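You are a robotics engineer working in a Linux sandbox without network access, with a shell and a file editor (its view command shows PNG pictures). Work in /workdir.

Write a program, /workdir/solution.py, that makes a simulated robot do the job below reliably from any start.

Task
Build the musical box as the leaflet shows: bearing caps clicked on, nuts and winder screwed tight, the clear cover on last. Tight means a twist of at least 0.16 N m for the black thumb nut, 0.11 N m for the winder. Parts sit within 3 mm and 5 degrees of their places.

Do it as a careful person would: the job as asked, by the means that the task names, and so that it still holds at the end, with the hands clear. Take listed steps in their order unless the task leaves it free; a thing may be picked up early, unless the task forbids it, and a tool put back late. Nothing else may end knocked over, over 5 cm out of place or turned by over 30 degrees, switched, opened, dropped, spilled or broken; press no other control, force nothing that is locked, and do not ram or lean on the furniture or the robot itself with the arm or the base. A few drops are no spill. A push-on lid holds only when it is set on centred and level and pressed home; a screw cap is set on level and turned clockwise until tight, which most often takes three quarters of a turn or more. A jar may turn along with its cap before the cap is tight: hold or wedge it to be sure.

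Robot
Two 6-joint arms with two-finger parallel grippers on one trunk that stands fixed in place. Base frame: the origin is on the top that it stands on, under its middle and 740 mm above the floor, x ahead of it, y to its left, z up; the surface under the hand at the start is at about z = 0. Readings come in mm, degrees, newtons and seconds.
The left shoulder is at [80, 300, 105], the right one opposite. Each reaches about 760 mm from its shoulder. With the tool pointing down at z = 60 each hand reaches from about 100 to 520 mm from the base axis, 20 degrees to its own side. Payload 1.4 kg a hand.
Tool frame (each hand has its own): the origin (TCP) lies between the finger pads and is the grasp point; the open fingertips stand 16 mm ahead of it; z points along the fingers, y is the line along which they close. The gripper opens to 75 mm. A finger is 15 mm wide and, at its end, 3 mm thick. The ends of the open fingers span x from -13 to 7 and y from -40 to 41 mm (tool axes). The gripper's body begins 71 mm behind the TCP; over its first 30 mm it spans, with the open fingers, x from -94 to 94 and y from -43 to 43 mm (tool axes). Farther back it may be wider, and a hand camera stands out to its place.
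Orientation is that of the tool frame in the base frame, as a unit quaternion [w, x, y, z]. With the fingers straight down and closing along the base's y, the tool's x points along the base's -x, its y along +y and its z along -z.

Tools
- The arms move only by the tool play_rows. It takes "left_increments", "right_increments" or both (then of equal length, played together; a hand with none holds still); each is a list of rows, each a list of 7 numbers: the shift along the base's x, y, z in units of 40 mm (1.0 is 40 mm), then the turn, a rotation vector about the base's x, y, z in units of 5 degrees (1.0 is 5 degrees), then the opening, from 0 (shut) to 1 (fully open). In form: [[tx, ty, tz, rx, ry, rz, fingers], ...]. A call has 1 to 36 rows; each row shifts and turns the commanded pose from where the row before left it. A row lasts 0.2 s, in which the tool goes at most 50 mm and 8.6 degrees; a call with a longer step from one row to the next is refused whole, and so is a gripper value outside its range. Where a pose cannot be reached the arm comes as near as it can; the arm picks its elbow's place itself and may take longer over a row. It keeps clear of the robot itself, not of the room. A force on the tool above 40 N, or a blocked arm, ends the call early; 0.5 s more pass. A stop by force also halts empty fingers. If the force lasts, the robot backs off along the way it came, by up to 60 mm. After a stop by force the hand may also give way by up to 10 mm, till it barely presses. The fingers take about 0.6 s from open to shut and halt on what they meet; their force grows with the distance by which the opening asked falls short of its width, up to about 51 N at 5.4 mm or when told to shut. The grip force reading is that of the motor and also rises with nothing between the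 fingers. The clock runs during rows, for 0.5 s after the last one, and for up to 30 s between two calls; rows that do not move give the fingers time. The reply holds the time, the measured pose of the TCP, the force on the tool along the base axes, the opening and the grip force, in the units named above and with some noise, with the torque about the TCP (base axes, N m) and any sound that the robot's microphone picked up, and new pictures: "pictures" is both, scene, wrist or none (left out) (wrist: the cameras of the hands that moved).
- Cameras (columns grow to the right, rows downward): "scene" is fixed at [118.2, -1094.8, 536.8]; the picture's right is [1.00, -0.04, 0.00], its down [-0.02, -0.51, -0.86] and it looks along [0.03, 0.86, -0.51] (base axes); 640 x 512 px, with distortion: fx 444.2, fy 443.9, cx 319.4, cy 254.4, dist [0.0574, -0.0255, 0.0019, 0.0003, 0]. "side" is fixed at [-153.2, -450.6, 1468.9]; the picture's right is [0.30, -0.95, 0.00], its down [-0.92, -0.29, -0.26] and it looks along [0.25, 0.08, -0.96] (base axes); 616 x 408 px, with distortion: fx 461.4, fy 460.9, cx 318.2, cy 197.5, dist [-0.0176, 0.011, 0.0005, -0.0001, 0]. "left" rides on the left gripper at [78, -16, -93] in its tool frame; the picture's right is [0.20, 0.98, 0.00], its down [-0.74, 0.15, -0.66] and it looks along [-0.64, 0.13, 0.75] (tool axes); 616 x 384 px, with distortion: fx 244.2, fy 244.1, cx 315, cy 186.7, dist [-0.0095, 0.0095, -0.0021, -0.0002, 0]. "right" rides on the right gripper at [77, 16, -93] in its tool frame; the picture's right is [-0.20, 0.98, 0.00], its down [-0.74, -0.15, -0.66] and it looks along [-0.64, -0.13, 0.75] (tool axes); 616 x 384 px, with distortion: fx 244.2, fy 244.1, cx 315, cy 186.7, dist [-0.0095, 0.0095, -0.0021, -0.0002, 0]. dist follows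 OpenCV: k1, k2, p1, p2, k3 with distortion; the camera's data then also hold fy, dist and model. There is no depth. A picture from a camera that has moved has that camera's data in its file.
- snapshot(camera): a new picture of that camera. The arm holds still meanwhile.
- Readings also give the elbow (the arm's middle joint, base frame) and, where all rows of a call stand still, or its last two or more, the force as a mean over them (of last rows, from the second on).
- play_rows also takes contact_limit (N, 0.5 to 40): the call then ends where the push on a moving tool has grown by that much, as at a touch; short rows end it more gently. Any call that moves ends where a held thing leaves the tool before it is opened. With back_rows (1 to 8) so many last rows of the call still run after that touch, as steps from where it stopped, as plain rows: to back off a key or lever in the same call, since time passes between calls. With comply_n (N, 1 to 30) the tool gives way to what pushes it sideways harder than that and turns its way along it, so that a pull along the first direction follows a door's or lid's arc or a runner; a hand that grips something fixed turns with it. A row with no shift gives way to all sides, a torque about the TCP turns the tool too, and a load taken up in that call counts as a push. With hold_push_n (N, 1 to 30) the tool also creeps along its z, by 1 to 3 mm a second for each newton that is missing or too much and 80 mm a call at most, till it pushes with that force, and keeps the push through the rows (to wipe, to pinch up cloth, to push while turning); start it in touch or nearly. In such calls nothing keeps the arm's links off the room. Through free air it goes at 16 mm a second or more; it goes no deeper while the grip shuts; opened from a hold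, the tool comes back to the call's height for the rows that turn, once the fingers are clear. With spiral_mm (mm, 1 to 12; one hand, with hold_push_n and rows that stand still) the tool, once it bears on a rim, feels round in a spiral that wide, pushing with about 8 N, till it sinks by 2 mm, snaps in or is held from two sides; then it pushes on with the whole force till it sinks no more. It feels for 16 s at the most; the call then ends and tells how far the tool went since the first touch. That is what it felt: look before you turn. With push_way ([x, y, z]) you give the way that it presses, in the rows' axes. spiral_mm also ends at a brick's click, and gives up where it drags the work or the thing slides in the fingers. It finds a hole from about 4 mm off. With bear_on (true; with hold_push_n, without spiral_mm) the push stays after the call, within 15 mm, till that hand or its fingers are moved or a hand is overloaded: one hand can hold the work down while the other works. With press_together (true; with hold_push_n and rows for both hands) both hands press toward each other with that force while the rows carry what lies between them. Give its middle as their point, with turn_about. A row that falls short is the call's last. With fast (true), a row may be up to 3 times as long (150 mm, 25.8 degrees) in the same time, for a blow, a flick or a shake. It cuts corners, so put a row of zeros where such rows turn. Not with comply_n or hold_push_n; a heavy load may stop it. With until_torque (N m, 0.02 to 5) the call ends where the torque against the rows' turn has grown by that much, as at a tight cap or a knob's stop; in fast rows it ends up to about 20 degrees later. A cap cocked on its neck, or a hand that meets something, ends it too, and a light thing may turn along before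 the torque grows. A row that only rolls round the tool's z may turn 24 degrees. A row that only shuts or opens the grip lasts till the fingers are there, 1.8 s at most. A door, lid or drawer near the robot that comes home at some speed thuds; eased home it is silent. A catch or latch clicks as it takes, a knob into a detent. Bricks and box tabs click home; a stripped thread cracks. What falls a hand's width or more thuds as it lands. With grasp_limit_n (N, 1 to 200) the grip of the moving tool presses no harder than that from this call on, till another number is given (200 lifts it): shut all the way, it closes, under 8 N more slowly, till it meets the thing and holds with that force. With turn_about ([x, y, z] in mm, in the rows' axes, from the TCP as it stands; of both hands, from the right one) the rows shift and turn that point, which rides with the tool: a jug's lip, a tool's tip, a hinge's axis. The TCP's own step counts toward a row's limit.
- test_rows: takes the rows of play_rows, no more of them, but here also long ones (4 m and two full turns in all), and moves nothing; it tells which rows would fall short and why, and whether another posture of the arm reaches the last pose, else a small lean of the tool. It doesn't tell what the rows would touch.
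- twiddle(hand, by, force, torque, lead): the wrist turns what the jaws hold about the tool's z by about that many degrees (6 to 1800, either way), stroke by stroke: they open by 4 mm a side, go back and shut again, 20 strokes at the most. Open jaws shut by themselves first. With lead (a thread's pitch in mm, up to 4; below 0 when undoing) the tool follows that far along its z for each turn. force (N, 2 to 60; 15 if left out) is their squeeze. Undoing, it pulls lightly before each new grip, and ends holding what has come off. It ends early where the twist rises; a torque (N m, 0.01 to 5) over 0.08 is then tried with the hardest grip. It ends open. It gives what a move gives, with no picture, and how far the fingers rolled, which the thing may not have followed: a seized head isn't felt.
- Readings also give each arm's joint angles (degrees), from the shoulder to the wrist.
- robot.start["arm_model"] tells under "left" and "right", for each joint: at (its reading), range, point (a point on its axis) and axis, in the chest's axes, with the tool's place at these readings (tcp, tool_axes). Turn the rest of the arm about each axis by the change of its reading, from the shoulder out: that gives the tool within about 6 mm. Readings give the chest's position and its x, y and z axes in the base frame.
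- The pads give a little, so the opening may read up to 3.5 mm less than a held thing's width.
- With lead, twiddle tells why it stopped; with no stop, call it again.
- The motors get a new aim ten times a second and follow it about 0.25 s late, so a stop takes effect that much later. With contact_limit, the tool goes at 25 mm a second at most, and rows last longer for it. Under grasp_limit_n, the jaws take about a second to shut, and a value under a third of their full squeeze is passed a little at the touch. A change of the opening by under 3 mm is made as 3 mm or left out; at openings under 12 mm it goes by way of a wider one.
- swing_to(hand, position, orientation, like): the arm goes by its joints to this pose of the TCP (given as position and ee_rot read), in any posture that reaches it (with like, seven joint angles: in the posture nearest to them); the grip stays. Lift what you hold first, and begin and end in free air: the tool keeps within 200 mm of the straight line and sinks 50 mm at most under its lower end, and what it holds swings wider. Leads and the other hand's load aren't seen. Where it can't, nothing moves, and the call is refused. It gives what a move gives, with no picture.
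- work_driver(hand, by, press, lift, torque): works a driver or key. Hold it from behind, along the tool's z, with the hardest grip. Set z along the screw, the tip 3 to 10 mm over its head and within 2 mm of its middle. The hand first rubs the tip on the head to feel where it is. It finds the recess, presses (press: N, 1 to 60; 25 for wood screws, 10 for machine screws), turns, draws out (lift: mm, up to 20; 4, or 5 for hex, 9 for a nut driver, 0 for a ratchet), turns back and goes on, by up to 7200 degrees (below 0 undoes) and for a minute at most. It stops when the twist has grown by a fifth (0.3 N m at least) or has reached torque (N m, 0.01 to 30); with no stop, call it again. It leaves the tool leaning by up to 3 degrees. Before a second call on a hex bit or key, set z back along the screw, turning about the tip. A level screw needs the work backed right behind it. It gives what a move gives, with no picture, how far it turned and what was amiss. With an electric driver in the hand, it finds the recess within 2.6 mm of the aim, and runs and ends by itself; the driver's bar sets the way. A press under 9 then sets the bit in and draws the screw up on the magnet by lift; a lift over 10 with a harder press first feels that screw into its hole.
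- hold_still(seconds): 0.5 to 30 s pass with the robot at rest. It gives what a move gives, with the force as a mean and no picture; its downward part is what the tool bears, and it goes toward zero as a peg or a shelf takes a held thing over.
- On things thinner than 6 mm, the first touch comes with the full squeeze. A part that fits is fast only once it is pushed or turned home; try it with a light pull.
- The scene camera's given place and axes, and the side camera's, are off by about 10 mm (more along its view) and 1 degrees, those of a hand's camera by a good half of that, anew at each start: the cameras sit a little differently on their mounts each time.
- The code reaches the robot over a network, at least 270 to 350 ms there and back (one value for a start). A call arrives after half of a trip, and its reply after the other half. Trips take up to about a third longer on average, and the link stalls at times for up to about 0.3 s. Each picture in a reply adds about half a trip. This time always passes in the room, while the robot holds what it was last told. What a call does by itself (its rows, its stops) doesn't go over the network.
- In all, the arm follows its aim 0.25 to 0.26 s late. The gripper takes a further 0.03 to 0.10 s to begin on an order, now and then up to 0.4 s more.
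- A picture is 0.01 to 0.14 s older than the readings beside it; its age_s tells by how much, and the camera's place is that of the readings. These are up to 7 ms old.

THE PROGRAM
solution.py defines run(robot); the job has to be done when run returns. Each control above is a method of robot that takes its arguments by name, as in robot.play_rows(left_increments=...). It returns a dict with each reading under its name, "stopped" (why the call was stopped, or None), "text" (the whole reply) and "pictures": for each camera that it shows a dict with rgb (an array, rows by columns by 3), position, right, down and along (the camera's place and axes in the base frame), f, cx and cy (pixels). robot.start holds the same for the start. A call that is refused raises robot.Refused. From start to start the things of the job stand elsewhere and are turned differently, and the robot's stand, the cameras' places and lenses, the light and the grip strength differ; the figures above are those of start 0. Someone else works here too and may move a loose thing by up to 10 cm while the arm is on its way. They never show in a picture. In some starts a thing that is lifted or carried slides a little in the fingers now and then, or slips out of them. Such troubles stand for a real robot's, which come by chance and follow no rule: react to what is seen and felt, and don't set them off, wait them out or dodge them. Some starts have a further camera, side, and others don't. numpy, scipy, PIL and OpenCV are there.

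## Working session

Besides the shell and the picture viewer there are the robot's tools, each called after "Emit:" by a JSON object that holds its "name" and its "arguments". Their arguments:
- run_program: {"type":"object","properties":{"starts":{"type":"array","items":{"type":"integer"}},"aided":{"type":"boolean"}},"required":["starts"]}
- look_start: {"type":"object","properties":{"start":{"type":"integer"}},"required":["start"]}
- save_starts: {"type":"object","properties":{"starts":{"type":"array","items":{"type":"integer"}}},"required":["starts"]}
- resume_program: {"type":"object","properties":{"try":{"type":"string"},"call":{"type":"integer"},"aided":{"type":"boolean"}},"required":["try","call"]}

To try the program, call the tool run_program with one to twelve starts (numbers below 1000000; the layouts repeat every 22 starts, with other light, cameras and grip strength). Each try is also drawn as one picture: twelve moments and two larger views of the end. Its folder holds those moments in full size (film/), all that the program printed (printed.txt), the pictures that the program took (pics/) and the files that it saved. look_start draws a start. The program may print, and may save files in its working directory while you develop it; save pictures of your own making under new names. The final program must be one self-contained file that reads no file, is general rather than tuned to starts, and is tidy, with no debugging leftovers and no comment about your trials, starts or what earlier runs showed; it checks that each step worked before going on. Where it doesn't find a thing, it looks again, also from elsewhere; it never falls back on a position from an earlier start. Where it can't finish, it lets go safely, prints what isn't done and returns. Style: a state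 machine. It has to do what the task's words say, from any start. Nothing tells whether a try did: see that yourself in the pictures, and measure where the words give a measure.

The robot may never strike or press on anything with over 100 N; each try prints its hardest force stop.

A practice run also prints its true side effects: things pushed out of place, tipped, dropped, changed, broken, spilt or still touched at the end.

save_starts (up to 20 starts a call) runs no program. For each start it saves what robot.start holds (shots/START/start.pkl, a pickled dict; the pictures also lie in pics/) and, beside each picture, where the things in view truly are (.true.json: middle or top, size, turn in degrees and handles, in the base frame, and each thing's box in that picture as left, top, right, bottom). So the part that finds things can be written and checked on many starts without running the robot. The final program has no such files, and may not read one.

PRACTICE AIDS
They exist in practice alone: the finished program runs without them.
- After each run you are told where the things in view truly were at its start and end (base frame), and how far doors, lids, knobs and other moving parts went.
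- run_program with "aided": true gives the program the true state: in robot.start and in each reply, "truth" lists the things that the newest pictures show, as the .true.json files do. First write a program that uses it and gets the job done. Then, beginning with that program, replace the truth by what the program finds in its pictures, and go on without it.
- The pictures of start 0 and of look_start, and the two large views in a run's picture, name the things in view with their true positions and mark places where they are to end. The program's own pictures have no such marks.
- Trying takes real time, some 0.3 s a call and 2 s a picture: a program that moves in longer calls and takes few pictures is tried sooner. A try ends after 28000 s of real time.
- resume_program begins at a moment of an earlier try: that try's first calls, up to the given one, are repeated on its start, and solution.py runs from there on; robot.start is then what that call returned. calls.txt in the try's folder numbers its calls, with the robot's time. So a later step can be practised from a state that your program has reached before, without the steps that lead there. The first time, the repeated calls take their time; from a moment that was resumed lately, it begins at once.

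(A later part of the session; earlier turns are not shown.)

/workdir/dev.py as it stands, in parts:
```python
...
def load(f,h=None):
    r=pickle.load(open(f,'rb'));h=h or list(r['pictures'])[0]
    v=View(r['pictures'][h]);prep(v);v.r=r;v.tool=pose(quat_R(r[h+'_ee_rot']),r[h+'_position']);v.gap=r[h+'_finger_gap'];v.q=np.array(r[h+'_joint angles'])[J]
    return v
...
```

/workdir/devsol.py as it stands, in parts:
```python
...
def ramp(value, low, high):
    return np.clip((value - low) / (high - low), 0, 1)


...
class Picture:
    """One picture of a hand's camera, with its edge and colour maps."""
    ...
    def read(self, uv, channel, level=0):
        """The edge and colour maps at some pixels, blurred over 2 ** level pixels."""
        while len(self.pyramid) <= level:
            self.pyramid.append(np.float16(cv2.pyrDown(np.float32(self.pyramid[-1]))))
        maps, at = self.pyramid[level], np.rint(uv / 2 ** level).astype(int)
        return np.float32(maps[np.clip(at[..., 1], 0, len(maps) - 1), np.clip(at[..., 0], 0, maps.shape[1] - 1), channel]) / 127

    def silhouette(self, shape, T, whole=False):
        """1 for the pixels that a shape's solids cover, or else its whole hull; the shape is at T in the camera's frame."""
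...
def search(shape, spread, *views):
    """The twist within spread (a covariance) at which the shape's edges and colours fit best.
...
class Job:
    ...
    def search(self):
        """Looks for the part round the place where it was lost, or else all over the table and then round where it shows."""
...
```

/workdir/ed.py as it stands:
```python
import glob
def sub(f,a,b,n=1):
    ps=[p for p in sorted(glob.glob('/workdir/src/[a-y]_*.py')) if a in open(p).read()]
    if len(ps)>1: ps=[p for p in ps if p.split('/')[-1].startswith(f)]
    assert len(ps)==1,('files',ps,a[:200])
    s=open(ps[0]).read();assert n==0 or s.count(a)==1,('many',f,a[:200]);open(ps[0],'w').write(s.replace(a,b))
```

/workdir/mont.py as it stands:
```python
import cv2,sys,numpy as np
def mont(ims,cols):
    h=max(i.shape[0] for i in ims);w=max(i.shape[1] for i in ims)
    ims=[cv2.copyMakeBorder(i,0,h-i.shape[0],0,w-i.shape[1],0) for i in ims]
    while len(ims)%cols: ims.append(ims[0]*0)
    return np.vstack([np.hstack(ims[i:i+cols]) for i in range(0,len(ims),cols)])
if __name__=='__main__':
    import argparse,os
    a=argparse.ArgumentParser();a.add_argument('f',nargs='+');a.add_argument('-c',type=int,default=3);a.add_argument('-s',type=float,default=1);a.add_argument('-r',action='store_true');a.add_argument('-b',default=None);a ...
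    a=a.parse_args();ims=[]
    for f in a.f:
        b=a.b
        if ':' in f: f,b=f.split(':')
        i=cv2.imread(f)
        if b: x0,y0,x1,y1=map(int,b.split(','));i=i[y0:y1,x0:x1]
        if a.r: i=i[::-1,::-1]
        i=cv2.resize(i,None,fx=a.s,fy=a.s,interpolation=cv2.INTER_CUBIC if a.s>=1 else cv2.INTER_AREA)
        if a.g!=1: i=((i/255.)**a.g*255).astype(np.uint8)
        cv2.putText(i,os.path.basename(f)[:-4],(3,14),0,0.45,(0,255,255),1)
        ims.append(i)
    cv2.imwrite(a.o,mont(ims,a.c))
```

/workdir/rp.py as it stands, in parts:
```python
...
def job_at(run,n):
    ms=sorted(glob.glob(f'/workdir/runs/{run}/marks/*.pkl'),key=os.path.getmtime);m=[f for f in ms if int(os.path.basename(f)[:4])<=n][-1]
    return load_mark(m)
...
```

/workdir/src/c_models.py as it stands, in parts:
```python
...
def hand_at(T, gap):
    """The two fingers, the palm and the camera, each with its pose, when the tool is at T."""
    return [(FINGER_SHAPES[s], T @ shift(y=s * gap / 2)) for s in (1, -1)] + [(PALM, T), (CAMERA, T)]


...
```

```bash
cd /workdir; cat src/h_find.py
```

```text
# ---------------------------------------------------------------- finding things

SIGHT = 430.0


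class Stencil:
    """Points inside a thing as it lies, by their colours, and points just beside it: a quick test of many places."""

    def __init__(self, shape, colours, rest, yaws, step):
        self.rest, self.yaws, self.step, self.radius = rest, yaws, step, shape.radius
        self.thin, count = "wire" in colours, 48 if shape.radius > 100 else 22
        random, corners = np.random.default_rng(0), apply(rest, shape.corners)
        self.top = corners[:, 2].max()
        heights = np.linspace(0, self.top, 12)[:, None]
        inside = {colour: [] for colour in colours}
        for k, solid in enumerate(shape.solids):
            if shape.colours[k] in inside:
                points = random.uniform(solid.min(0), np.minimum(solid.max(0), (999, 999, 100)), (4000, 3))
                points = points[shape.distances(points)[:, k] < 0][:math.ceil(6 * np.prod(np.sort(np.ptp(solid, axis=0))[1:]) / step ** 2)]
                above = shape.distances((points[:, None] + heights[1:] * rest[2, :3]).reshape(-1, 3))[:, :len(shape.solids)] < 0
                inside[shape.colours[k]].extend(points[~np.delete(above, k, 1).reshape(len(points), -1).any(1)])
        self.inside = {channel_of(colour): apply(rest, random.permutation(points)[:count]) for colour, points in inside.items()}
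        self.middle = np.vstack(list(self.inside.values()))[:, 2].mean()
        points = random.uniform(corners.min(0) - 3 * step, corners.max(0) + 3 * step, (900, 3)) * (1, 1, 0)
        gaps = shape.distance(apply(inv(rest), points[:, None] + heights * Z).reshape(-1, 3)).reshape(900, 12).min(1) / step - self.thin
        self.beside = points[(gaps > 0.7) & (gaps < 2)][:count]

    def best(self, picture, camera, clear, region):
        """The likeliest poses in a picture, with their scores.

        clear marks the pixels that show nothing known; region tells which places come into question."""
        view, eye = inv(camera), camera[:3, 3]
        along = np.arange(-SIGHT, SIGHT, self.step)
        places = np.stack(np.meshgrid(along + eye[0], along + eye[1], [0.0]), -1).reshape(-1, 3)
        places = places[(np.linalg.norm(places - eye, axis=1) < SIGHT + self.radius / 2) & region(places)]
        middles = apply(view, places + self.middle * Z)
        places, uv = (v[middles[:, 2] > 30] for v in (places, picture.pixels(middles)))
        level, wide = (int(np.clip(math.log2(size / 2), 0, 6)) for size in (self.step * (1 + 2 * self.thin), self.radius))
        tint = np.max([picture.read(uv, channel, wide) for channel in self.inside], 0)
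        places = places[picture.inside(uv, -self.radius) & (tint > 0.03 - 0.02 * self.thin)]

        def share(points, channels, unseen, gain=1):
            uv = picture.pixels(apply(view, points))
            at = np.clip(np.rint(uv).astype(int), 0, (picture.width - 1, picture.height - 1))
            shown = picture.inside(uv, 0) & clear[at[..., 1], at[..., 0]]
            value = np.minimum(1, gain * np.max([picture.read(uv, channel, level) for channel in channels], 0))
            return np.where(shown, value, 0.3 * unseen).sum(1) / np.where(shown, 1, 0.3).sum(1)

        score, yaws, gain = np.zeros(len(places)), np.zeros(len(places)), 4 if self.thin else 1
        for yaw in self.yaws:
            R = about(2, yaw)
            own = np.prod([share(places[:, None] + points @ R.T, [channel], 0, gain) for channel, points in self.inside.items()], 0)
            own **= 1 / len(self.inside)
            index = np.nonzero(own > np.maximum(score, 0.1))[0]
            beside = places[index, None] + self.beside @ R.T
            beside[..., 2] = self.top * ((places[index] - eye) @ R @ self.beside.T > 0)
            own = own[index] * (1 - share(beside, self.inside, 0.5, gain)) * (0.4 + 0.6 * share(beside, [channel_of("table")], 0.5))
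            better = own > score[index]
            score[index[better]], yaws[index[better]] = own[better], yaw
        found = []
        while len(found) < 4 and score.max(initial=0) > 0.05:
            i = np.argmax(score)
            found.append((float(score[i]), flat(*places[i], yaws[i]) @ self.rest))
            score[np.linalg.norm(places - places[i], axis=1) < min(self.radius, 60)] = 0
        return found


class Looks:
    """How to find one kind of thing.

    alike are turns at which it looks much the same from afar, heights tells how unsure its height is, least is the merit it needs."""

    def __init__(self, shape, colours, rests, yaws, step, alike=(), heights=0.0, least=0.25):
        self.shape, self.step, self.alike, self.least = shape, step, (0, *alike), least
        self.spread = variance(60, 60, *((heights, 1.5, 1.5) if heights else (0.3, 0.3, 0.3)), 7)
        self.stencils = [Stencil(shape, colours, rest, yaws, step) for rest in rests]


UPRIGHT = [np.eye(4)]
LOOKS = {"base": Looks(BASE, ["walnut", "brass"], UPRIGHT, range(0, 180, 10), 12, [180]),
         "leaflet": Looks(LEAFLET, ["steel"], UPRIGHT, range(-60, 61, 10), 16, least=0.15),
         "cover": Looks(COVER, ["wire"], UPRIGHT, range(0, 180, 6), 8, least=0.17),
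         "comb": Looks(COMB, ["steel"], [shift(z=10)], range(0, 180, 15), 8, [180], 7),
         "bar": Looks(BAR, ["copper"], [shift(z=10)], range(0, 180, 10), 6, [], 7),
         "cylinder": Looks(CYLINDER, ["brass"], [shift(z=17.5)], range(0, 180, 10), 7, [180], 2.5),
         "barrel": Looks(BARREL, ["blue"], UPRIGHT, [0], 4),
         "comb rest": Looks(COMB_REST, ["pine"], UPRIGHT, range(0, 90, 10), 7, [90], least=0.17),
         "cylinder rest": Looks(CYLINDER_REST, ["pine"], UPRIGHT, range(0, 180, 10), 7, least=0.2),
         "brake": Looks(BRAKE, ["red", "brass"], UPRIGHT, range(0, 180, 15), 3, least=0.2),
         "wheel": Looks(WHEEL, ["white"], UPRIGHT, [0], 3),
         "nut": Looks(NUT, ["black"], UPRIGHT, [0], 3),
         "winder": Looks(WINDER, ["steel"], [WINDER_LYING], range(0, 360, 24), 3, [120, 240]),
         "cap": Looks(CAP, ["steel"], [CAP_LYING], range(0, 360, 20), 2.5)}


def lying_at(camera, seen, shape, like):
    """The pose that lies as the pose like does, in the line of sight and the turn of a shape seen by a camera."""
    T, eye = camera @ seen, camera[:3, 3]
    R = about(2, spin_of(T[:3, :3] @ like[:3, :3].T)[2]) @ like[:3, :3]
    anchor = shape.centre * (shape.radius < 100)
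    ray = apply(T, anchor) - eye
    return pose(R, eye + ray * (apply(like, anchor)[2] - eye[2]) / ray[2] - R @ anchor)


def coincide(shape, T, other, place):
    """Whether two placed shapes claim the same spot."""
    distance = np.linalg.norm(apply(T, shape.centre) - apply(place, other.centre))
    return distance < (shape.radius if shape is other else 10) or separation(shape, T, other, place) < -5


class Finder:
    """Looks for things in pictures and enters them in the belief."""

    def __init__(self, belief):
        self.belief = belief

    def rate(self, body, picture, T):
        """Settles a guess on a picture. Returns its merit and the pose."""
        looks, best = LOOKS[body.name], (0.0, T)
        for pinned in (0.6 * looks.step, 0.3 * looks.step):
            self.belief.put(body, T, looks.spread)
            fit = self.belief.measure(picture, body, pinned)
            T, merit = lying_at(self.belief.camera(picture), fit.T, body.shape, T), fit.merit(on_table=True)
            best = (merit, T) if merit > best[0] else best
            if not 0.04 < merit < 0.4:
                break
        body.T = None
        return best

    def enter(self, body, T, first, pictures, merit):
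        """Enters a body that was found in one picture, unless something else is there, and measures it in the others."""
        belief = self.belief
        if merit < LOOKS[body.name].least or any(other.holder is None and coincide(body.shape, T, other.shape, belief.where(other))
                                                 for other in belief.placed()):
            return
        belief.put(body, T, LOOKS[body.name].spread)
        for picture in sorted(pictures, key=lambda picture: np.abs(picture.joints - first.joints).max()):
            if body.name != "leaflet" and np.linalg.norm(belief.camera(picture)[:3, 3] - body.T[:3, 3]) < SIGHT + body.shape.radius:
                fit = belief.measure(picture, body, 1.0 if picture is first else None)
                if fit.merit(on_table=True) > 0.6 * merit:
                    belief.learn(fit)

    def try_at(self, body, T, pictures):
        """Looks for a body at one pose."""
        views = sorted(((inv(self.belief.camera(picture)) @ T, picture) for picture in pictures), key=lambda view: np.linalg.norm(view[0][:3, 3]))
        rated = [(*self.rate(body, picture, T), picture) for seen, picture in views[:4] if Outline(picture, body.shape, seen, ()).share > 0.4]
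        if rated:
            merit, T, picture = max(rated, key=lambda entry: entry[0])
            self.enter(body, T, picture, pictures, merit)

    def find(self, bodies, pictures, region):
        """Looks for those of the bodies whose places aren't known. The best fit takes a place first."""
        missing, rated = [body for body in bodies if body.T is None], []
        clear = [self.belief.unexplained(picture) for picture in pictures] if missing else []
        for body in {body.name: body for body in missing}.values():
            looks, count = LOOKS[body.name], sum(other.name == body.name for other in missing)
            guesses = [(score, picture, T) for picture, mask in zip(pictures, clear) for stencil in looks.stencils
                       for score, T in stencil.best(picture, self.belief.camera(picture), mask, region)]
            good, sure, tries = [], [], 6 + 4 * count
            for _, picture, guess in sorted(guesses, key=lambda guess: -guess[0]):
                middle = apply(guess, body.shape.centre)
                if tries and len(sure) < count and all(np.linalg.norm(middle - place) > body.shape.radius for place in sure):
                    turned = [shift(*middle) @ turn(2, angle) @ shift(*-middle) @ guess for angle in looks.alike]
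                    fits, tries = [(*self.rate(body, picture, T), body.name, picture) for T in turned], tries - 1
                    rated += fits
                    if max(fit[0] for fit in fits) > looks.least + 0.15:
                        (sure if any(np.linalg.norm(middle - place) < body.shape.radius for place in good) else good).append(middle)
        for merit, T, name, picture in sorted(rated, key=lambda entry: -entry[0]):
            body = next((body for body in missing if body.name == name and body.T is None), None)
            if body is not None:
                self.enter(body, T, picture, pictures, merit)


class Table:
    """Where the table top has been seen bare."""

    CELL, CORNER, CELLS = 8.0, np.array([-100.0, -760.0]), (90, 150)

    def __init__(self, belief):
        self.belief, self.bare = belief, np.zeros(self.CELLS, np.uint8)
        self.points = np.c_[np.indices(self.CELLS).reshape(2, -1).T * self.CELL + self.CORNER, np.zeros(self.bare.size)]

    def note(self, picture):
        points = apply(inv(self.belief.camera(picture)), self.points)
        uv = picture.pixels(points)
        shown = np.nonzero((points[:, 2] > 30) & (np.linalg.norm(points, axis=1) < SIGHT) & picture.inside(uv))[0]
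        self.bare.flat[shown[picture.read(uv[shown], channel_of("table")) > 0.6]] = 1

    def at(self, grid, points):
        index = np.clip(np.rint((points[..., :2] - self.CORNER) / self.CELL).astype(int), 0, np.subtract(self.CELLS, 1))
        return grid[index[..., 0], index[..., 1]]

    def holds(self, points):
        """Which of the points lie over the table."""
        broad, top = cv2.morphologyEx(self.bare, cv2.MORPH_OPEN, np.ones((5, 5), np.uint8)), np.zeros_like(self.bare)
        if broad.any():
            cv2.fillConvexPoly(top, cv2.convexHull(cv2.findNonZero(broad)), 1)
        return self.at(cv2.dilate(top, np.ones((3, 3), np.uint8)), points) > 0

    def room(self, obstacles):
        """For each cell, how far it is from all but bare table."""
        free = cv2.morphologyEx(self.bare, cv2.MORPH_CLOSE, np.ones((2, 2), np.uint8), borderValue=0)
        for shape, T in obstacles:
            free.flat[np.min([shape.distance(apply(inv(T), self.points + z * Z)) for z in (2, 8, 16)], 0) < self.CELL / 2] = 0
        return cv2.distanceTransform(np.pad(free, 1), cv2.DIST_L2, 5)[1:-1, 1:-1] * self.CELL


# ---------------------------------------------------------------- seeking a part that may lie anyhow

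TELLTALES = {"cylinder": "black", "cap": "steel", "comb": "steel", "bar": "copper", "nut": "black", "barrel": "blue",
             "winder": "steel", "brake": "red", "wheel": "white", "cover": "white"}
VIEW_ERROR = variance(0.5, 0.5, 0.5, 0.3, 0.3, 0.3)


def voxels(low, high, step):
    return np.stack(np.meshgrid(*(np.arange(a, b, step) for a, b in zip(low, high)), indexing="ij"), -1)


class Clues:
    """Where a picture shows a lost part's colours, and where nothing known accounts for them. The arms hide all that is in line with them."""

    def __init__(self, room, picture, body):
        self.picture, self.view, self.others = picture, inv(room.belief.camera(picture)), room.belief.blockers(picture, body)
        rays = picture.rays(np.moveaxis(np.mgrid[:picture.height:2, :picture.width:2][::-1], 0, -1))
        depth, solid = np.full(len(rays), np.inf, np.float32), np.zeros(len(rays), int)
        for k, (shape, T) in enumerate(self.others + [(shape, self.view @ T) for shape, T in room.fixtures], 1):
            covered = np.flatnonzero(picture.silhouette(shape, T, whole=True)[::2, ::2])
            for at in np.array_split(covered, 1 + len(covered) // 2000):
                depths = depths_along(rays[at], shape, T, glass=True)
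                solid[at] = np.where(depths.min(1) < depth[at], 100 * k + depths.argmin(1), solid[at])
                depth[at] = np.minimum(depths.min(1), depth[at])
        for bulk, first in ((room.bulk(picture.arm, picture.joints), Bulk.WRIST.stop), (room.parked(room.other(picture.arm)), 0)):
            for centre, radius in zip(apply(self.view, bulk.centres[first:]), Bulk.RADII[first:] + 15):
                depth[unit(rays) @ centre > math.sqrt(max(0, centre @ centre - radius ** 2))] = 0
        self.depth, self.shown, self.news = self.spread_out(depth, cv2.erode), {}, {}
        for colour in set(body.shape.colours) - {""}:
            shown, usual = np.float32(picture.colour[..., COLOURS.index(colour)] / 127), np.zeros_like(depth)
            for k in np.unique(solid[solid > 0]):
                usual[solid == k] = np.percentile(shown[::2, ::2].flat[solid == k], 85)
            self.shown[colour], self.news[colour] = shown, np.maximum(0, shown - self.spread_out(usual, cv2.dilate))

    def spread_out(self, coarse, how):
        coarse = how(coarse.reshape(self.picture.rgb[::2, ::2].shape[:2]), np.ones((3, 3), np.uint8))
        return cv2.resize(coarse, self.picture.rgb.shape[1::-1], interpolation=cv2.INTER_NEAREST)

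    def of(self, T):
        return self.picture, self.view @ T, self.others

    def project(self, points):
        """Which of some points show, their pixels, and the pixels to a mm there."""
        seen = apply(self.view, points)
        uv = self.picture.pixels(seen)
        index = np.nonzero((seen[:, 2] > 40) & (seen[:, 2] < SIGHT) & self.picture.inside(uv, 2))[0]
        at = np.rint(uv[index]).astype(int)
        bare = seen[index, 2] < self.depth[at[:, 1], at[:, 0]] + 2
        return index[bare], at[bare], self.picture.K[0, 0] / seen[index[bare], 2]


def box_sums(image, at, half):
    """The sums and areas of an image's squares round some pixels."""
    (x0, y0), (x1, y1) = (np.clip(np.rint(at + 0.5 + side * (half[:, None] + 0.5)).astype(int), 0, image.shape[::-1]).T for side in (-1, 1))
    sums = cv2.integral(image)
    return np.array([sums[y1, x1] - sums[y0, x1] - sums[y1, x0] + sums[y0, x0], (x1 - x0) * (y1 - y0)])


class Seeker:
    """Finds one part from the clues of several pictures, on whatever it has come to lie and whichever way up."""

    def __init__(self, room, body):
        self.room, self.body, self.shape, self.kind = room, body, body.shape, KINDS[body.name]
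        self.random, self.colour = np.random.default_rng(0), TELLTALES[body.name]
        points = self.shape.points
        self.outline = self.random.permutation(points[self.shape.colours[self.shape.owner] != ""])[:90]
        self.telltale = points[self.shape.colours[self.shape.owner] == self.colour]
        extents = np.sort(np.ptp(self.telltale, axis=0))
        self.inner, self.outer = max(3.0, 0.25 * extents[1]), 0.65 * np.linalg.norm(extents)
        self.height = max(apply(lie, self.telltale)[:, 2].mean() for lie in self.kind.lies)

    def places(self, low, high, step):
        """Points over the table between two corners, but for those over the fixtures."""
        feet = voxels((*low, 5), (*high, 6), step).reshape(-1, 3)
        feet = feet[self.room.table.holds(feet)]
        for shape, T in self.room.fixtures:
            feet = feet[shape.distance(apply(inv(T), feet)) > 0]
        return (feet[:, None] + np.arange(-2, 120, step)[:, None] * Z).reshape(-1, 3)

    def spot(self, clues, points, passed=()):
        """The one of some points at which the pictures agree best on a new patch of the telltale colour; or None.

        It is not near any of the passed ones."""
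        total, count, least = np.zeros(len(points)), np.zeros(len(points)), np.ones(len(points))
        for clue in clues:
            index, at, scale = clue.project(points)
            middle, near, far = (box_sums(clue.news[self.colour], at, size * scale) for size in (self.inner, self.outer, 1.5 * self.outer))
            total[index] += middle[0] / middle[1] - (far[0] - near[0]) / (far[1] - near[1] + 1)
            least[index] = np.minimum(least[index], np.divide(*box_sums(clue.shown[self.colour], at, self.inner * scale)))
            count[index] += 1
        score = total / (count + 1) * np.minimum(1, least / 0.35)
        for place in passed:
            score[np.linalg.norm(points - place, axis=1) < self.outer + 10] = 0
        best = np.nonzero(score > max(0.06, 0.2 * score.max(initial=0)))[0]
        height = self.room.distance(points[best], self.body)
        score = score[best] * (height > 0) * np.exp(-np.maximum(0, height - self.height) / 8)
        return points[best[np.argmax(score)]] if score.max(initial=0) > 0.06 else None

    def occupancy(self, clues, points, step):
        """How much each point looks filled by the part in all pictures that show it, -1 to 1."""
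        total, count, least = np.zeros(len(points)), np.zeros(len(points)), np.ones(len(points))
        for clue in clues:
            index, at, scale = clue.project(points)
            size = 1 + 2 * math.ceil(0.4 * step * np.median(np.r_[scale, 1]))
            image = np.max(list(clue.news.values()), 0) + np.max(list(clue.shown.values()), 0) - 1
            value = cv2.blur(cv2.dilate(image, np.ones((size, size), np.uint8)), (size, size))[at[:, 1], at[:, 0]]
            total[index], count[index], least[index] = total[index] + value, count[index] + 1, np.minimum(least[index], value)
        field = (total + least * count) / (2 * count + 0.5)
        free = field > -0.3
        field[free] = np.minimum(field[free], 1 + 2 * self.room.distance(points[free], self.body) / step)
        return np.maximum(field, -1)

    def guesses(self, clues, point):
        """Poses in which the part fills what the pictures leave for it at a point: some for each way to lie, flat or tilted."""
        radius, random, found = self.shape.radius, self.random, []
        step, corner = max(1.2, radius / 16), point - 2 * radius
        grid = voxels(corner, point + 2 * radius, step)
        field = self.occupancy(clues, grid.reshape(-1, 3), step).reshape(grid.shape[:3])
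        outline, telltale = self.outline - self.shape.centre, self.telltale - self.shape.centre

        def rate(R, middle):
            index = np.rint((outline @ np.swapaxes(R, 1, 2) + (middle - corner)[:, None]) / step).astype(int)
            return field[tuple(np.clip(index, 0, np.subtract(field.shape, 1)).T)].mean(0) - 0.1 * (middle[:, 2] - point[2]) / radius

        for lie, tilt in itertools.product(self.kind.lies, (0, 1)):
            R = spin(random.normal(0, 25 * tilt, (4000, 3))) @ spin(random.uniform(0, 360, (4000, 1)) * Z) @ lie[:3, :3]
            inward = telltale.mean(0) + random.random((4000, 1)) * (random.choice(telltale, 4000) - telltale.mean(0))
            middle = point - np.einsum("kij,kj->ki", R, inward) + random.normal(0, 2, (4000, 3))
            best = np.argsort(-rate(R, middle))[:200]
            R, middle = R[best], middle[best]
            scores = rate(R, middle)
            for size in np.geomspace(2.5, 0.4, 50) * step:
                turned = spin(random.normal(0, 60 * size / radius, (200, 3)) * (tilt, tilt, 1)) @ R
                moved = middle + random.normal(0, 0.7 * size, (200, 3))
                new = rate(turned, moved)
                R[new > scores], middle[new > scores], scores = turned[new > scores], moved[new > scores], np.maximum(scores, new)
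            poses = [(scores[i], pose(R[i], middle[i] - R[i] @ self.shape.centre)) for i in np.argsort(-scores)]
            for _ in range(4):
                found += poses[:1]
                poses = [(score, T) for score, T in poses if self.unlike(T, found[-1][1]) > 0.3 * radius]
        found.sort(key=lambda entry: -entry[0])
        return [T for score, T in found if score > found[0][0] - 0.35]

    def unlike(self, a, b):
        """How many mm the part's points are apart in two poses, in its nearest twin turn."""
        points, twins = np.c_[self.outline[:20], np.ones(20)].T, self.kind.twins
        return np.linalg.norm((a @ twins - b) @ points, axis=1).mean(1).min()

    def lying_flat(self, T):
        """The pose near T in which the part lies flat on what is under it, or None."""
        ups = np.array([(T @ twin)[:3, :3] @ lie[2, :3] for twin in self.kind.twins for lie in self.kind.lies])
        up, middle = ups[np.argmax(ups[:, 2])], apply(T, self.shape.centre)
        level = shift(*middle) @ pose(spin(np.degrees(np.cross(up, Z)))) @ shift(*-middle) @ T
        points = apply(level, self.shape.probes)
        level = raised(level, (self.room.ground(points + 3 * Z, self.body) - points[:, 2]).max())
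        return level if up[2] > 0.97 and self.unlike(T, level) < 2.5 else None

    def rate(self, clues, guess):
        """Settles a guess on the pictures. Returns its merit, the pose, and whether that is a flat one."""
        size = max(1.5, self.shape.radius / 16)
        spread = variance(*[size] * 3, *[75 * size / self.shape.radius] * 3)
        move, fits = settle(self.shape, spread, VIEW_ERROR, *[clue.of(guess) for clue in clues])
        T, merits = guess @ twist(move), sorted(fit.merit() for fit in fits if fit.share > 0.15)
        level, merit = self.lying_flat(T), sum(merits) / (len(merits) + 0.3)
        if level is not None:
            return merit, level, True
        points = apply(T, self.shape.probes)
        gaps = self.room.distance(points, self.body)
        leans = (gaps[gaps < points[:, 2] - 0.01] < 3).any()
        return merit * (0.9 if leans else 0.7) * (0.6 + 0.4 * math.exp(-(gaps.min() / 3) ** 2)), T, False

    def enter(self, clues, point):
        """Enters the part in the belief if it lies at a point. Tells if it does."""
        merit, T, level = max((self.rate(clues, guess) for guess in self.guesses(clues, point)), key=lambda entry: entry[0])
        if merit > 0.55 * LOOKS[self.body.name].least:
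            self.room.belief.put(self.body, T, variance(1, 1, 0.3, 0.3, 0.3, 3) if level else variance(1, 1, 1, 3, 3, 3))
        return self.body.T is not None
```

```bash
cd /workdir; sed -n 190,227p src/e_belief.py; sed -n 1,45p src/c_models.py; cat > y3.py <<'E'
import glob,re,cv2,numpy as np
seen={}
for d in sorted(glob.glob('runs/*'))+sorted(glob.glob('shots/*')):
    s=int(re.search(r'(\d+)$',d).group(1))
    if glob.glob(d+'/pics/000_left.png'): seen[s]=d
print(len(seen))
import pickle;pickle.dump(seen,open('v/seen.pkl','wb'))
ims=[cv2.resize(cv2.imread(seen[s]+f'/pics/000_{h}.png'),None,fx=.33,fy=.33,interpolation=cv2.INTER_AREA) for s in (123,122,124,125,126,127,128,129,115,116,117,118) for h in ('left','right')]
cv2.imwrite('v/a.png',np.vstack([np.hstack(ims[k:k+6]) for k in range(0,24,6)]))
E
python y3.py
```

```text
    def update(self, H, information, pull):
        PH = self.P @ H.T
        gain = PH @ np.linalg.inv(np.eye(len(H)) + information @ H @ PH)
        self.x += gain @ pull
        self.P -= gain @ information @ PH.T
        self.P = (self.P + self.P.T) / 2
        for body in self.bodies:
            if body.T is not None:
                body.T = body.T @ twist(self.x[body.slot])
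            self.x[body.slot] = 0

    def learn(self, fit):
        """Takes a fit in, allowing for the models' own errors."""
        sight = inv(fit.T)[:3, 3]
        rough = variance(0.12, 0.12, 0.12, 0.08, 0.08, 0.08)
        rough[:3, :3] += np.outer(sight, sight) * 0.003 ** 2
        self.update(fit.H, *fit.softened(rough))

    def feel(self, arm, point, height, sigma=0.35):
        """Takes in that a point of the tool, or of its load if it has one, touches something that high."""
        H = self.drift(arm, arm.joints, shift(*point))[2:3]
        if arm.load is not None:
            H[:, arm.load.slot] = adjoint(inv(shift(*point)) @ self.where(arm.load))[2]
        self.update(H, np.eye(1) / sigma ** 2, np.array([height - point[2]]) / sigma ** 2)

    def see_fingers(self, picture):
        """Finds how the camera sits on its mount from where the open fingers show."""
        lines = FingerLines(picture.gap)
        T, H = inv(self.mount(picture.arm)), np.zeros((6, len(self.x)))
        H[:, self.part(picture.arm, self.MOUNT)] = -np.eye(6)
        spread = H @ self.P @ H.T
        fits = [Fit(picture, lines, T, spread, (), search(lines, spread * wider, (picture, T, ()))) for wider in (1, 1.5, 2.5)]
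        fit = max(fits, key=lambda f: f.support)
        fit.H = H
        if fit.support > 0.6:
            self.learn(fit)
        return fit.support > 0.6


# ---------------------------------------------------------------- the gripper

FINGER = {"a": (7.2, -0.5, 13.6), "b": (7.3, 2.5, 14.7), "c": (-4.4, 0.1, 14.9), "d": (-17.2, 0.1, 0.8), "e": (-47.6, 2.2, -32.8),
          "f": (6.7, 3.3, -55.0), "g": (7.3, 7.15, -12.4), "h": (7.1, 22.85, -49.8)}
FINGER_END = np.array([FINGER[k] for k in "abcdg"] + [(-4.4, 2.4, 14.9), (-17.2, 2.6, 0.8), (7.1, 0.6, -12.4), (-28, 0.9, -11.5),
                                                      (5.5, 0, 16.7), (5.5, 2.5, 16.7), (-3, 0, 16.7), (-3, 2.4, 16.7)])
FINGER_ROOT = np.array([FINGER[k] for k in "efgh"] + [(7.1, 0.6, -12.4), (-28, 0.9, -11.5), (-28, 3, -11.5), (-50, 14, -50),
                                                      (8, 25, -62), (8, 3, -62), (-70, 3, -62), (-70, 18, -62)])
FINGER_SHAPES = {s: Shape([("", FINGER_END * (1, s, 1)), ("", FINGER_ROOT * (1, s, 1))], step=5) for s in (1, -1)}
PALM = Shape([("", np.vstack([box(-94, -60, -45, 45, -100, -47), box(-60, 17, -48, 48, -100, -61)]))], step=8)
CAMERA = Shape([("", prism([(17, -75), (17, -133), (76, -133), (101, -100), (93, -80)], -40, 40))], step=8)
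PAD, FULL_GAP, FINGER_ROOM = np.array([1.0, 0.0, 10.0]), 75.0, 7.0


def fingertips(gap):
    return np.vstack([FINGER_END * (1, s, 1) + (0, s * gap / 2, 0) for s in (1, -1)])


def hand_at(T, gap):
    """The two fingers, the palm and the camera, each with its pose, when the tool is at T."""
    return [(FINGER_SHAPES[s], T @ shift(y=s * gap / 2)) for s in (1, -1)] + [(PALM, T), (CAMERA, T)]


def way_out(T):
    """The steepest direction in which open fingers at T can leave what lies between them."""
    return unit(Z - T[:3, 1] * T[2, 1])


class FingerLines:
    """The fingers' outlines as their camera sees them when they are wide open."""

    def __init__(self, gap):
        rows = []
        for s in (1, -1):
            for line in ("ab", "ac", "cd", "de", "bg", "gh"):
                a, b = (np.array(FINGER[k]) * (1, s, 1) + (0, s * gap / 2, 0) for k in line)
                length = np.linalg.norm(b - a)
                outward = (1, 0, 1) if line == "ab" else (0, s if line[0] in "bg" else -s, 0)
                count = max(3, int(length / 1.2))
                rows += [np.r_[a + (b - a) * (i + 0.8) / (count + 0.6), (b - a) / length, outward] for i in range(count)]
        rows = np.array(rows)
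        self.points, self.tangents, self.normals = rows[:, :3], rows[:, 3:6], (rows[:, 6:], rows[:, 6:])
        self.weights, self.owner, self.colours = np.ones(len(rows)), np.zeros(len(rows), int), np.array([""])
83
```

View /workdir/v/a.png

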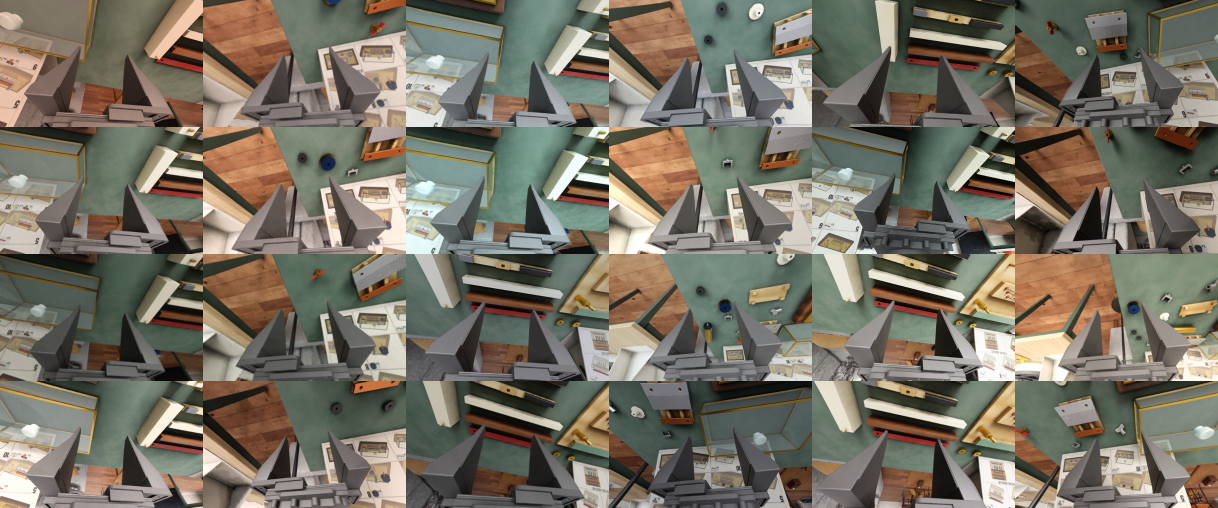

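```bash
cd /workdir; cat > y4.py <<'E'
import glob,re,cv2,numpy as np,pickle
seen=pickle.load(open('v/seen.pkl','rb'))
rows=[]
for s,d in sorted(seen.items()):
    for h in ('left','right'):
        fs=sorted(glob.glob(d+f'/pics/*_{h}.png'))
        fs=fs[:1]+fs[1::max(1,len(fs)//8)]
        out=[]
        for f in fs:
            rgb=cv2.imread(f)[:,:,::-1]
            log=np.log(cv2.GaussianBlur(np.float32(rgb),(0,0),.8)+8);red,blue=log[...,0]-log[...,1],log[...,2]-log[...,1];l=log[...,1]
            H,W=l.shape
            sl=np.s_[int(H*.9):,int(W*.35):int(W*.65)]
            g=rgb[sl].reshape(-1,3).astype(float); m=g.mean(0)
            gr,gb=np.log(m[0]/m[1]),np.log(m[2]/m[1])
            gr2,gb2=np.median(red[sl]),np.median(blue[sl])
            green=(red-gr<-0.07)&(red-gr>-.35)&(blue-gb<0.0)&(blue-gb>-.25)&(l>3.7)
            if green.mean()>.02: out.append([gr,gb,np.log(m[1]+8),np.median(red[green]),np.median(blue[green]),np.median(l[green]),green.mean()])
            else: out.append([gr,gb,np.log(m[1]+8),np.nan,np.nan,np.nan,green.mean()])
        out=np.array(out);rows.append((s,h,out))
pickle.dump(rows,open('v/cast.pkl','wb'))
A=np.array([np.nanmedian(o,0) for s,h,o in rows]);np.set_printoptions(precision=3,suppress=True,linewidth=150)
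print('gr gb gl tr tb tl share');print(np.percentile(A,[0,2,10,50,90,98,100],axis=0))
print('table-grey');D=A[:,3:6]-A[:,:3];print(np.percentile(D,[0,2,10,50,90,98,100],axis=0))
E=np.vstack([o[:,3:6]-o[:,:3] for s,h,o in rows]);print('per picture',np.isnan(E[:,0]).mean(),len(E));print(np.nanpercentile(E,[0,2,10,50,90,98,100],axis=0))
print('within camera sd',np.median([np.nanstd(o,0) for s,h,o in rows if len(o)>4],0),np.max([np.nanstd(o,0) for s,h,o in rows if len(o)>4],0))
for k in np.argsort(-A[:,3])[:8]: print(rows[k][0],rows[k][1],A[k])
for k in np.argsort(A[:,3])[:4]: print(rows[k][0],rows[k][1],A[k])
for k in np.argsort(-A[:,4])[:4]: print(rows[k][0],rows[k][1],A[k])
print(np.corrcoef(A.T))
E
OMP_NUM_THREADS=1 python y4.py
```

```text
gr gb gl tr tb tl share
[[-0.093 -0.224  3.254 -0.25  -0.237  4.353  0.046]
 [-0.065 -0.127  3.626 -0.236 -0.211  4.522  0.172]
 [-0.022 -0.095  4.099 -0.209 -0.185  4.606  0.24 ]
 [ 0.027 -0.023  4.63  -0.15  -0.126  4.791  0.345]
 [ 0.087  0.034  4.938 -0.096 -0.063  4.954  0.419]
 [ 0.133  0.073  5.078 -0.064 -0.03   5.037  0.44 ]
 [ 0.296  0.105  5.129  0.063 -0.018  5.113  0.48 ]]
table-grey
[[-0.305 -0.133 -0.301]
 [-0.24  -0.129 -0.206]
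 [-0.195 -0.121 -0.072]
 [-0.174 -0.103  0.137]
 [-0.156 -0.076  0.642]
 [-0.151 -0.038  1.105]
 [-0.143  0.038  1.28 ]]
per picture 0.05066079295154185 908
[[-0.31  -0.159 -0.305]
 [-0.244 -0.13  -0.195]
 [-0.204 -0.118 -0.061]
 [-0.173 -0.097  0.309]
 [-0.145 -0.036  1.022]
 [-0.12  -0.013  1.379]
 [-0.1   -0.005  1.71 ]]
within camera sd [0.015 0.027 0.386 0.014 0.011 0.099 0.124] [0.084 0.128 0.718 0.059 0.032 0.302 0.233]
25 left [ 0.244 -0.177  4.461  0.063 -0.237  4.539  0.098]
123 left [ 0.296 -0.224  3.476  0.031 -0.186  4.747  0.167]
33 left [ 0.121 -0.105  4.787 -0.049 -0.21   4.882  0.372]
23 left [ 0.094 -0.053  4.916 -0.059 -0.156  4.933  0.407]
5 left [ 0.12  -0.092  4.586 -0.075 -0.215  4.695  0.278]
125 right [ 0.103 -0.039  4.505 -0.075 -0.142  4.859  0.32 ]
20 left [ 0.109 -0.085  4.736 -0.075 -0.181  4.721  0.409]
28 left [ 0.093 -0.08   4.85  -0.077 -0.167  4.99   0.398]
114 left [-0.09   0.105  4.37  -0.25  -0.018  4.799  0.393]
126 left [-0.093 -0.001  4.296 -0.248 -0.088  4.957  0.375]
27 left [-0.02   0.054  4.484 -0.247 -0.049  4.613  0.297]
111 right [-0.072  0.071  4.389 -0.238 -0.038  4.754  0.296]
114 left [-0.09   0.105  4.37  -0.25  -0.018  4.799  0.393]
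111 left [-0.078  0.08   4.488 -0.231 -0.025  4.794  0.391]
67 right [-0.019  0.068  4.178 -0.196 -0.025  4.868  0.378]
75 left [-0.022  0.04   3.48  -0.215 -0.027  4.561  0.276]
[[ 1.    -0.753 -0.052  0.902 -0.605 -0.001  0.005]
 [-0.753  1.     0.018 -0.691  0.905  0.058  0.06 ]
 [-0.052  0.018  1.     0.067 -0.155  0.462  0.176]
 [ 0.902 -0.691  0.067  1.    -0.622  0.19   0.021]
 [-0.605  0.905 -0.155 -0.622  1.     0.123  0.071]
 [-0.001  0.058  0.462  0.19   0.123  1.     0.143]
 [ 0.005  0.06   0.176  0.021  0.071  0.143  1.   ]]
```

```bash
cd /workdir; sed -n 1,75p src/f_arm.py; cat > y5.py <<'E'
import glob,re,cv2,numpy as np,pickle
seen=pickle.load(open('v/seen.pkl','rb'));rows={(s,h):np.nanmedian(o,0) for s,h,o in pickle.load(open('v/cast.pkl','rb'))}
np.set_printoptions(precision=3,suppress=True,linewidth=150)
out=[]
for s,d in sorted(seen.items()):
    for h in ('left','right'):
        rgb=cv2.imread(d+f'/pics/000_{h}.png')[:,:,::-1]
        log=np.log(cv2.GaussianBlur(np.float32(rgb),(0,0),.8)+8);t=log[...,::2]-log[...,1:2];l=log[...,1];H,W=l.shape
        g=np.median(t[int(H*.88):,int(W*.35):int(W*.65)].reshape(-1,2),0)
        c=g+(-.16,-.1);c0=c
        for k in range(3):
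            m=(np.abs(t-c)<(.08,.1)).all(-1)&(l>3.7)
            c=np.median(t[m],0) if m.mean()>.02 else c
        out.append([s,*g,*(c-c0),*(c-rows[s,h][3:5]),m.mean(),np.median(l[int(H*.88):,int(W*.35):int(W*.65)])])
out=np.array(out);print(np.percentile(out[:,1:],[0,2,10,50,90,98,100],axis=0));print(out[np.argsort(-np.abs(out[:,5:7]).max(1))[:6]]);print(out[np.isin(out[:,0],(25,123))])
E
OMP_NUM_THREADS=1 python y5.py
```

```text
# ---------------------------------------------------------------- the arms

ROW_MM, ROW_DEGREES, MOST_ROWS = 45.0, 8.0, 36


class Setback(Exception):
    """Something did not go as planned. blame is how much that speaks against trying it in the same way again."""

    blame = 1


class Slip(Setback):
    """A part has left the fingers."""

    blame = 0


class Shortfall(Setback):
    """An arm does not get as far as it should."""

    blame = 3


def rows_needed(a, b, mm=ROW_MM):
    distance, angle = apart(a, b)
    return max(distance / mm, angle / ROW_DEGREES)


def rows_along(way, opening):
    return [np.r_[(b[:3, 3] - a[:3, 3]) / 40, spin_of(b[:3, :3] @ a[:3, :3].T) / 5, opening / FULL_GAP].round(6).tolist()
            for a, b in zip(way, way[1:])]


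def between(a, b, share):
    return pose(spin(share * spin_of(b[:3, :3] @ a[:3, :3].T)) @ a[:3, :3], a[:3, 3] + share * (b[:3, 3] - a[:3, 3]))


class Arm:
    """One arm. Poses given to it are true ones; the belief turns them into readings.

    load is the body that it holds, grasp the grip with which it took that; clicks counts those heard during its moves;
    came_by is the last corner of its latest way."""

    def __init__(self, name, robot, belief):
        self.name, self.robot, self.belief = name, robot, belief
        self.side = 1 if name == "right" else -1
        self.slot, self.foot = belief.allot(belief.ARM_SPREAD), mirrored(shift(*COLUMN[:2]), self.side)
        self.load, self.grasp, self.opening, self.clicks, self.believed_at = None, None, FULL_GAP, 0, np.zeros(6)
        self.note(robot.start)
        camera = robot.start["pictures"][name]
        u, _, vt = np.linalg.svd(np.array([camera["right"], camera["down"], camera["along"]], float).T)
        self.mount, self.came_by = inv(self.reading) @ pose(u @ vt, camera["position"]), self.joints

    def note(self, reply):
        w, x, y, z = reply[self.name + "_ee_rot"]
        self.reading = pose(Rotation.from_quat([x, y, z, w]).as_matrix(), reply[self.name + "_position"])
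        self.joints = joints_for(self.reading, self.side)
        if np.isnan(self.joints).any():
            self.joints = np.array(reply[self.name + "_joint angles"])[[0, 1, 3, 4, 5, 6]]
        self.gap, self.reply = reply[self.name + "_finger_gap"], reply
        self.belief.travel(self, self.joints)

    @property
    def tool(self):
        return self.belief.tool(self, self.joints)

    def at(self, posture):
        return np.abs(self.joints - posture).max() < 5

    def holds(self, width):
        return max(1.5, width - 5.5) < self.gap < width + 4.5

    def reading_at(self, q):
[[-0.086 -0.146 -0.117 -0.039 -0.021 -0.058  0.063  4.341]
 [-0.055 -0.104 -0.058 -0.034 -0.018 -0.019  0.199  4.395]
 [-0.028 -0.076 -0.032 -0.024 -0.014 -0.008  0.218  4.577]
 [ 0.02  -0.018 -0.013 -0.012 -0.002 -0.     0.312  4.802]
 [ 0.075  0.037  0.004  0.002 -0.     0.001  0.397  5.076]
 [ 0.114  0.068  0.016  0.047  0.009  0.004  0.42   5.166]
 [ 0.221  0.088  0.081  0.075  0.21   0.044  0.432  5.198]]
[[ 10.      0.163  -0.106   0.081  -0.      0.21   -0.058   0.063   4.705]
 [ 25.      0.221  -0.146   0.039   0.053   0.037   0.044   0.088   4.341]
 [130.      0.007  -0.085  -0.031  -0.039  -0.017  -0.027   0.313   4.369]
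 [121.     -0.002   0.04   -0.028  -0.017  -0.018  -0.024   0.332   4.646]
 [112.     -0.013  -0.003  -0.009  -0.018  -0.021  -0.016   0.33    4.744]
 [ 75.     -0.026   0.069  -0.009   0.007   0.021   0.002   0.381   4.785]]
[[ 25.      0.221  -0.146   0.039   0.053   0.037   0.044   0.088   4.341]
 [ 25.      0.005  -0.015  -0.027  -0.022  -0.002   0.001   0.235   4.74 ]
 [123.      0.191  -0.092  -0.002   0.004  -0.003  -0.001   0.389   4.829]
 [123.      0.077  -0.013  -0.012  -0.013  -0.006  -0.004   0.217   4.841]]
```

```bash
cd /workdir; python - <<'E'
import pickle,cv2,numpy as np
seen=pickle.load(open('v/seen.pkl','rb'))
ims=[cv2.imread(seen[s]+f'/pics/000_{h}.png') for s in (10,25) for h in ('left','right')]
cv2.imwrite('v/a.png',cv2.resize(np.vstack([np.hstack(ims[:2]),np.hstack(ims[2:])]),None,fx=.7,fy=.7,interpolation=cv2.INTER_AREA))
E
```

```text
(no output)
```

View /workdir/v/a.png

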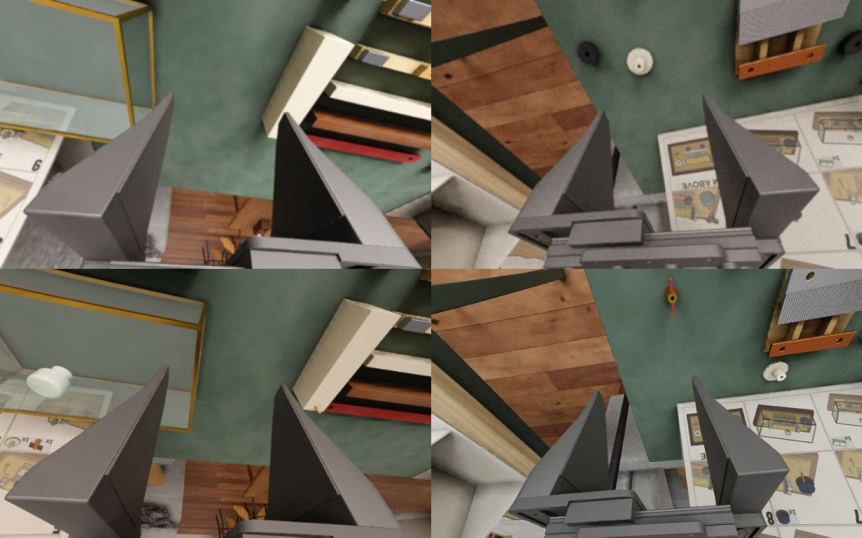

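```bash
cd /workdir; cp -r src old/src_1305; cat > y6.py <<'E'
from ed import sub
sub('d','''COLOURS = ["table", "black", "steel", "white", "brass", "walnut", "blue", "red", "copper", "pine", "wire"]
''','''COLOURS = ["table", "black", "steel", "white", "brass", "walnut", "blue", "red", "copper", "pine", "wire"]
TABLE_GREEN = np.array([-0.15, 0.0, -0.11])
''')
sub('d','''    def colour_maps(self):
        """How much each pixel looks like each material; the green table sets the white balance."""
        log = np.log(cv2.GaussianBlur(np.float32(self.rgb), (0, 0), 0.8) + 8)
        red, blue = log[..., 0] - log[..., 1], log[..., 2] - log[..., 1]
        green = (red < -0.09) & (red > -0.4) & (blue < 0) & (blue > -0.3) & (log[..., 1] > 3.7)
        r0, b0, l0 = (float(np.median(v[green])) for v in (red, blue, log[..., 1])) if green.mean() > 0.02 else (-0.2, -0.11, 4.7)
        red, blue, light = red - r0, blue - b0, log[..., 1] - l0
        thing = np.maximum(ramp(red / -r0, 0.3, 0.65), ramp(np.abs(blue), 0.15, 0.25))
''','''    def table_colour(self, log):
        """The table's colour, given the picture's logarithm. It is sought near what the camera has shown before;
        in its first picture the grey fingers tell the colour cast."""
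        known, tint = self.arm.table_colours, log - log[..., 1:2]
        if known:
            usual = np.median(known, 0)
        else:
            fingers = sum(self.silhouette(*finger) for finger in hand_at(inv(self.arm.mount), self.gap)[:2])
            usual = np.median(log[fingers > 0], 0) + TABLE_GREEN
        off = tint - (usual - usual[1])
        table = ((off > (-0.25, -1, -0.18)) & (off < (0.07, 1, 0.12))).all(-1) & (log[..., 1] > 3.7)
        if table.mean() < 0.02:
            return usual
        self.arm.table_colours += (np.median(tint[table], 0) + np.median(log[table, 1]),)
        return self.arm.table_colours[-1]

    def colour_maps(self):
        """How much each pixel looks like each material; the green table sets the white balance."""
        rgb = cv2.GaussianBlur(np.float32(self.rgb), (0, 0), 0.8)
        table = self.table_colour(np.log(rgb + 8))
        log = np.log(rgb * np.float32(np.exp(TABLE_GREEN + table[1] - table)) + 8) - np.float32(TABLE_GREEN + table[1])
        red, blue, light = log[..., 0] - log[..., 1], log[..., 2] - log[..., 1], log[..., 1]
        thing = np.maximum(ramp(red, 0.045, 0.1), ramp(np.abs(blue), 0.15, 0.25))
''')
sub('f','''    came_by is the last corner of its latest way."""

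    def __init__''','''    came_by is the last corner of its latest way; table_colours are those that its camera has shown."""

    table_colours = ()

    def __init__''')
E
PYTHONPATH=/workdir python y6.py; cat > y7.py <<'E'
exec(open('rp.py').read())
import re
seen=pickle.load(open('v/seen.pkl','rb'))
import json
class A: pass
np.set_printoptions(precision=3,suppress=True,linewidth=150)
job=job_at('046_start123',333);mounts={a.name:a.mount for a in job.arms}
out=[]
for s,d in sorted(seen.items()):
    for h in ('left','right'):
        a=A();a.joints=a.load=None;a.gap=75;a.mount=mounts[h];a.table_colours=()
        fs=sorted(glob.glob(d+f'/pics/*_{h}.png'));fs=fs[:1]+fs[1::max(1,len(fs)//4)]
        for f in fs:
            P=Picture.__new__(Picture);P.arm=a;P.gap=75;P.rgb=cv2.imread(f)[:,:,::-1];P.height,P.width=P.rgb.shape[:2]
            j=json.load(open(f[:-3]+'json'));P.K=np.array([[j['f'],0,j['cx']],[0,j['f'],j['cy']],[0,0,1]]);P.dist=np.zeros(5)
            P.table_colour(np.log(cv2.GaussianBlur(np.float32(P.rgb),(0,0),.8)+8))
        c=np.array(a.table_colours);t=c-c[:,1:2]
        out.append([s,len(fs)-len(c),*np.median(t,0)[::2],*(t[0]-np.median(t,0))[::2],*np.ptp(t,axis=0)[::2]])
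out=np.array(out);print(np.percentile(out[:,1:],[0,2,10,50,90,98,100],axis=0));print(out[np.argsort(-out[:,2])[:5]]);print(out[np.argsort(-out[:,6:].max(1))[:5]])
E
OMP_NUM_THREADS=1 python y7.py
```

```text
[[ 0.    -0.253 -0.234 -0.029 -0.028  0.     0.   ]
 [ 0.    -0.238 -0.213 -0.017 -0.02   0.     0.   ]
 [ 0.    -0.205 -0.183 -0.014 -0.012  0.     0.   ]
 [ 0.    -0.15  -0.129  0.     0.     0.     0.   ]
 [ 0.    -0.101 -0.063  0.     0.     0.037  0.033]
 [ 1.    -0.072 -0.031  0.012  0.001  0.046  0.049]
 [ 2.     0.031 -0.018  0.018  0.003  0.069  0.064]]
[[123.      0.      0.031  -0.184   0.001  -0.002   0.007   0.006]
 [ 33.      0.     -0.062  -0.234   0.      0.      0.      0.   ]
 [ 23.      0.     -0.063  -0.158   0.      0.      0.      0.   ]
 [125.      1.     -0.071  -0.14   -0.007  -0.003   0.022   0.021]
 [  5.      0.     -0.075  -0.215   0.      0.      0.      0.   ]]
[[129.      0.     -0.15   -0.079  -0.019  -0.014   0.069   0.047]
 [153.      0.     -0.143  -0.173  -0.029  -0.028   0.059   0.064]
 [130.      0.     -0.169  -0.203  -0.015  -0.021   0.044   0.06 ]
 [112.      0.     -0.132  -0.125  -0.     -0.008   0.051   0.056]
 [129.      0.     -0.147  -0.055  -0.005  -0.019   0.039   0.049]]
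```

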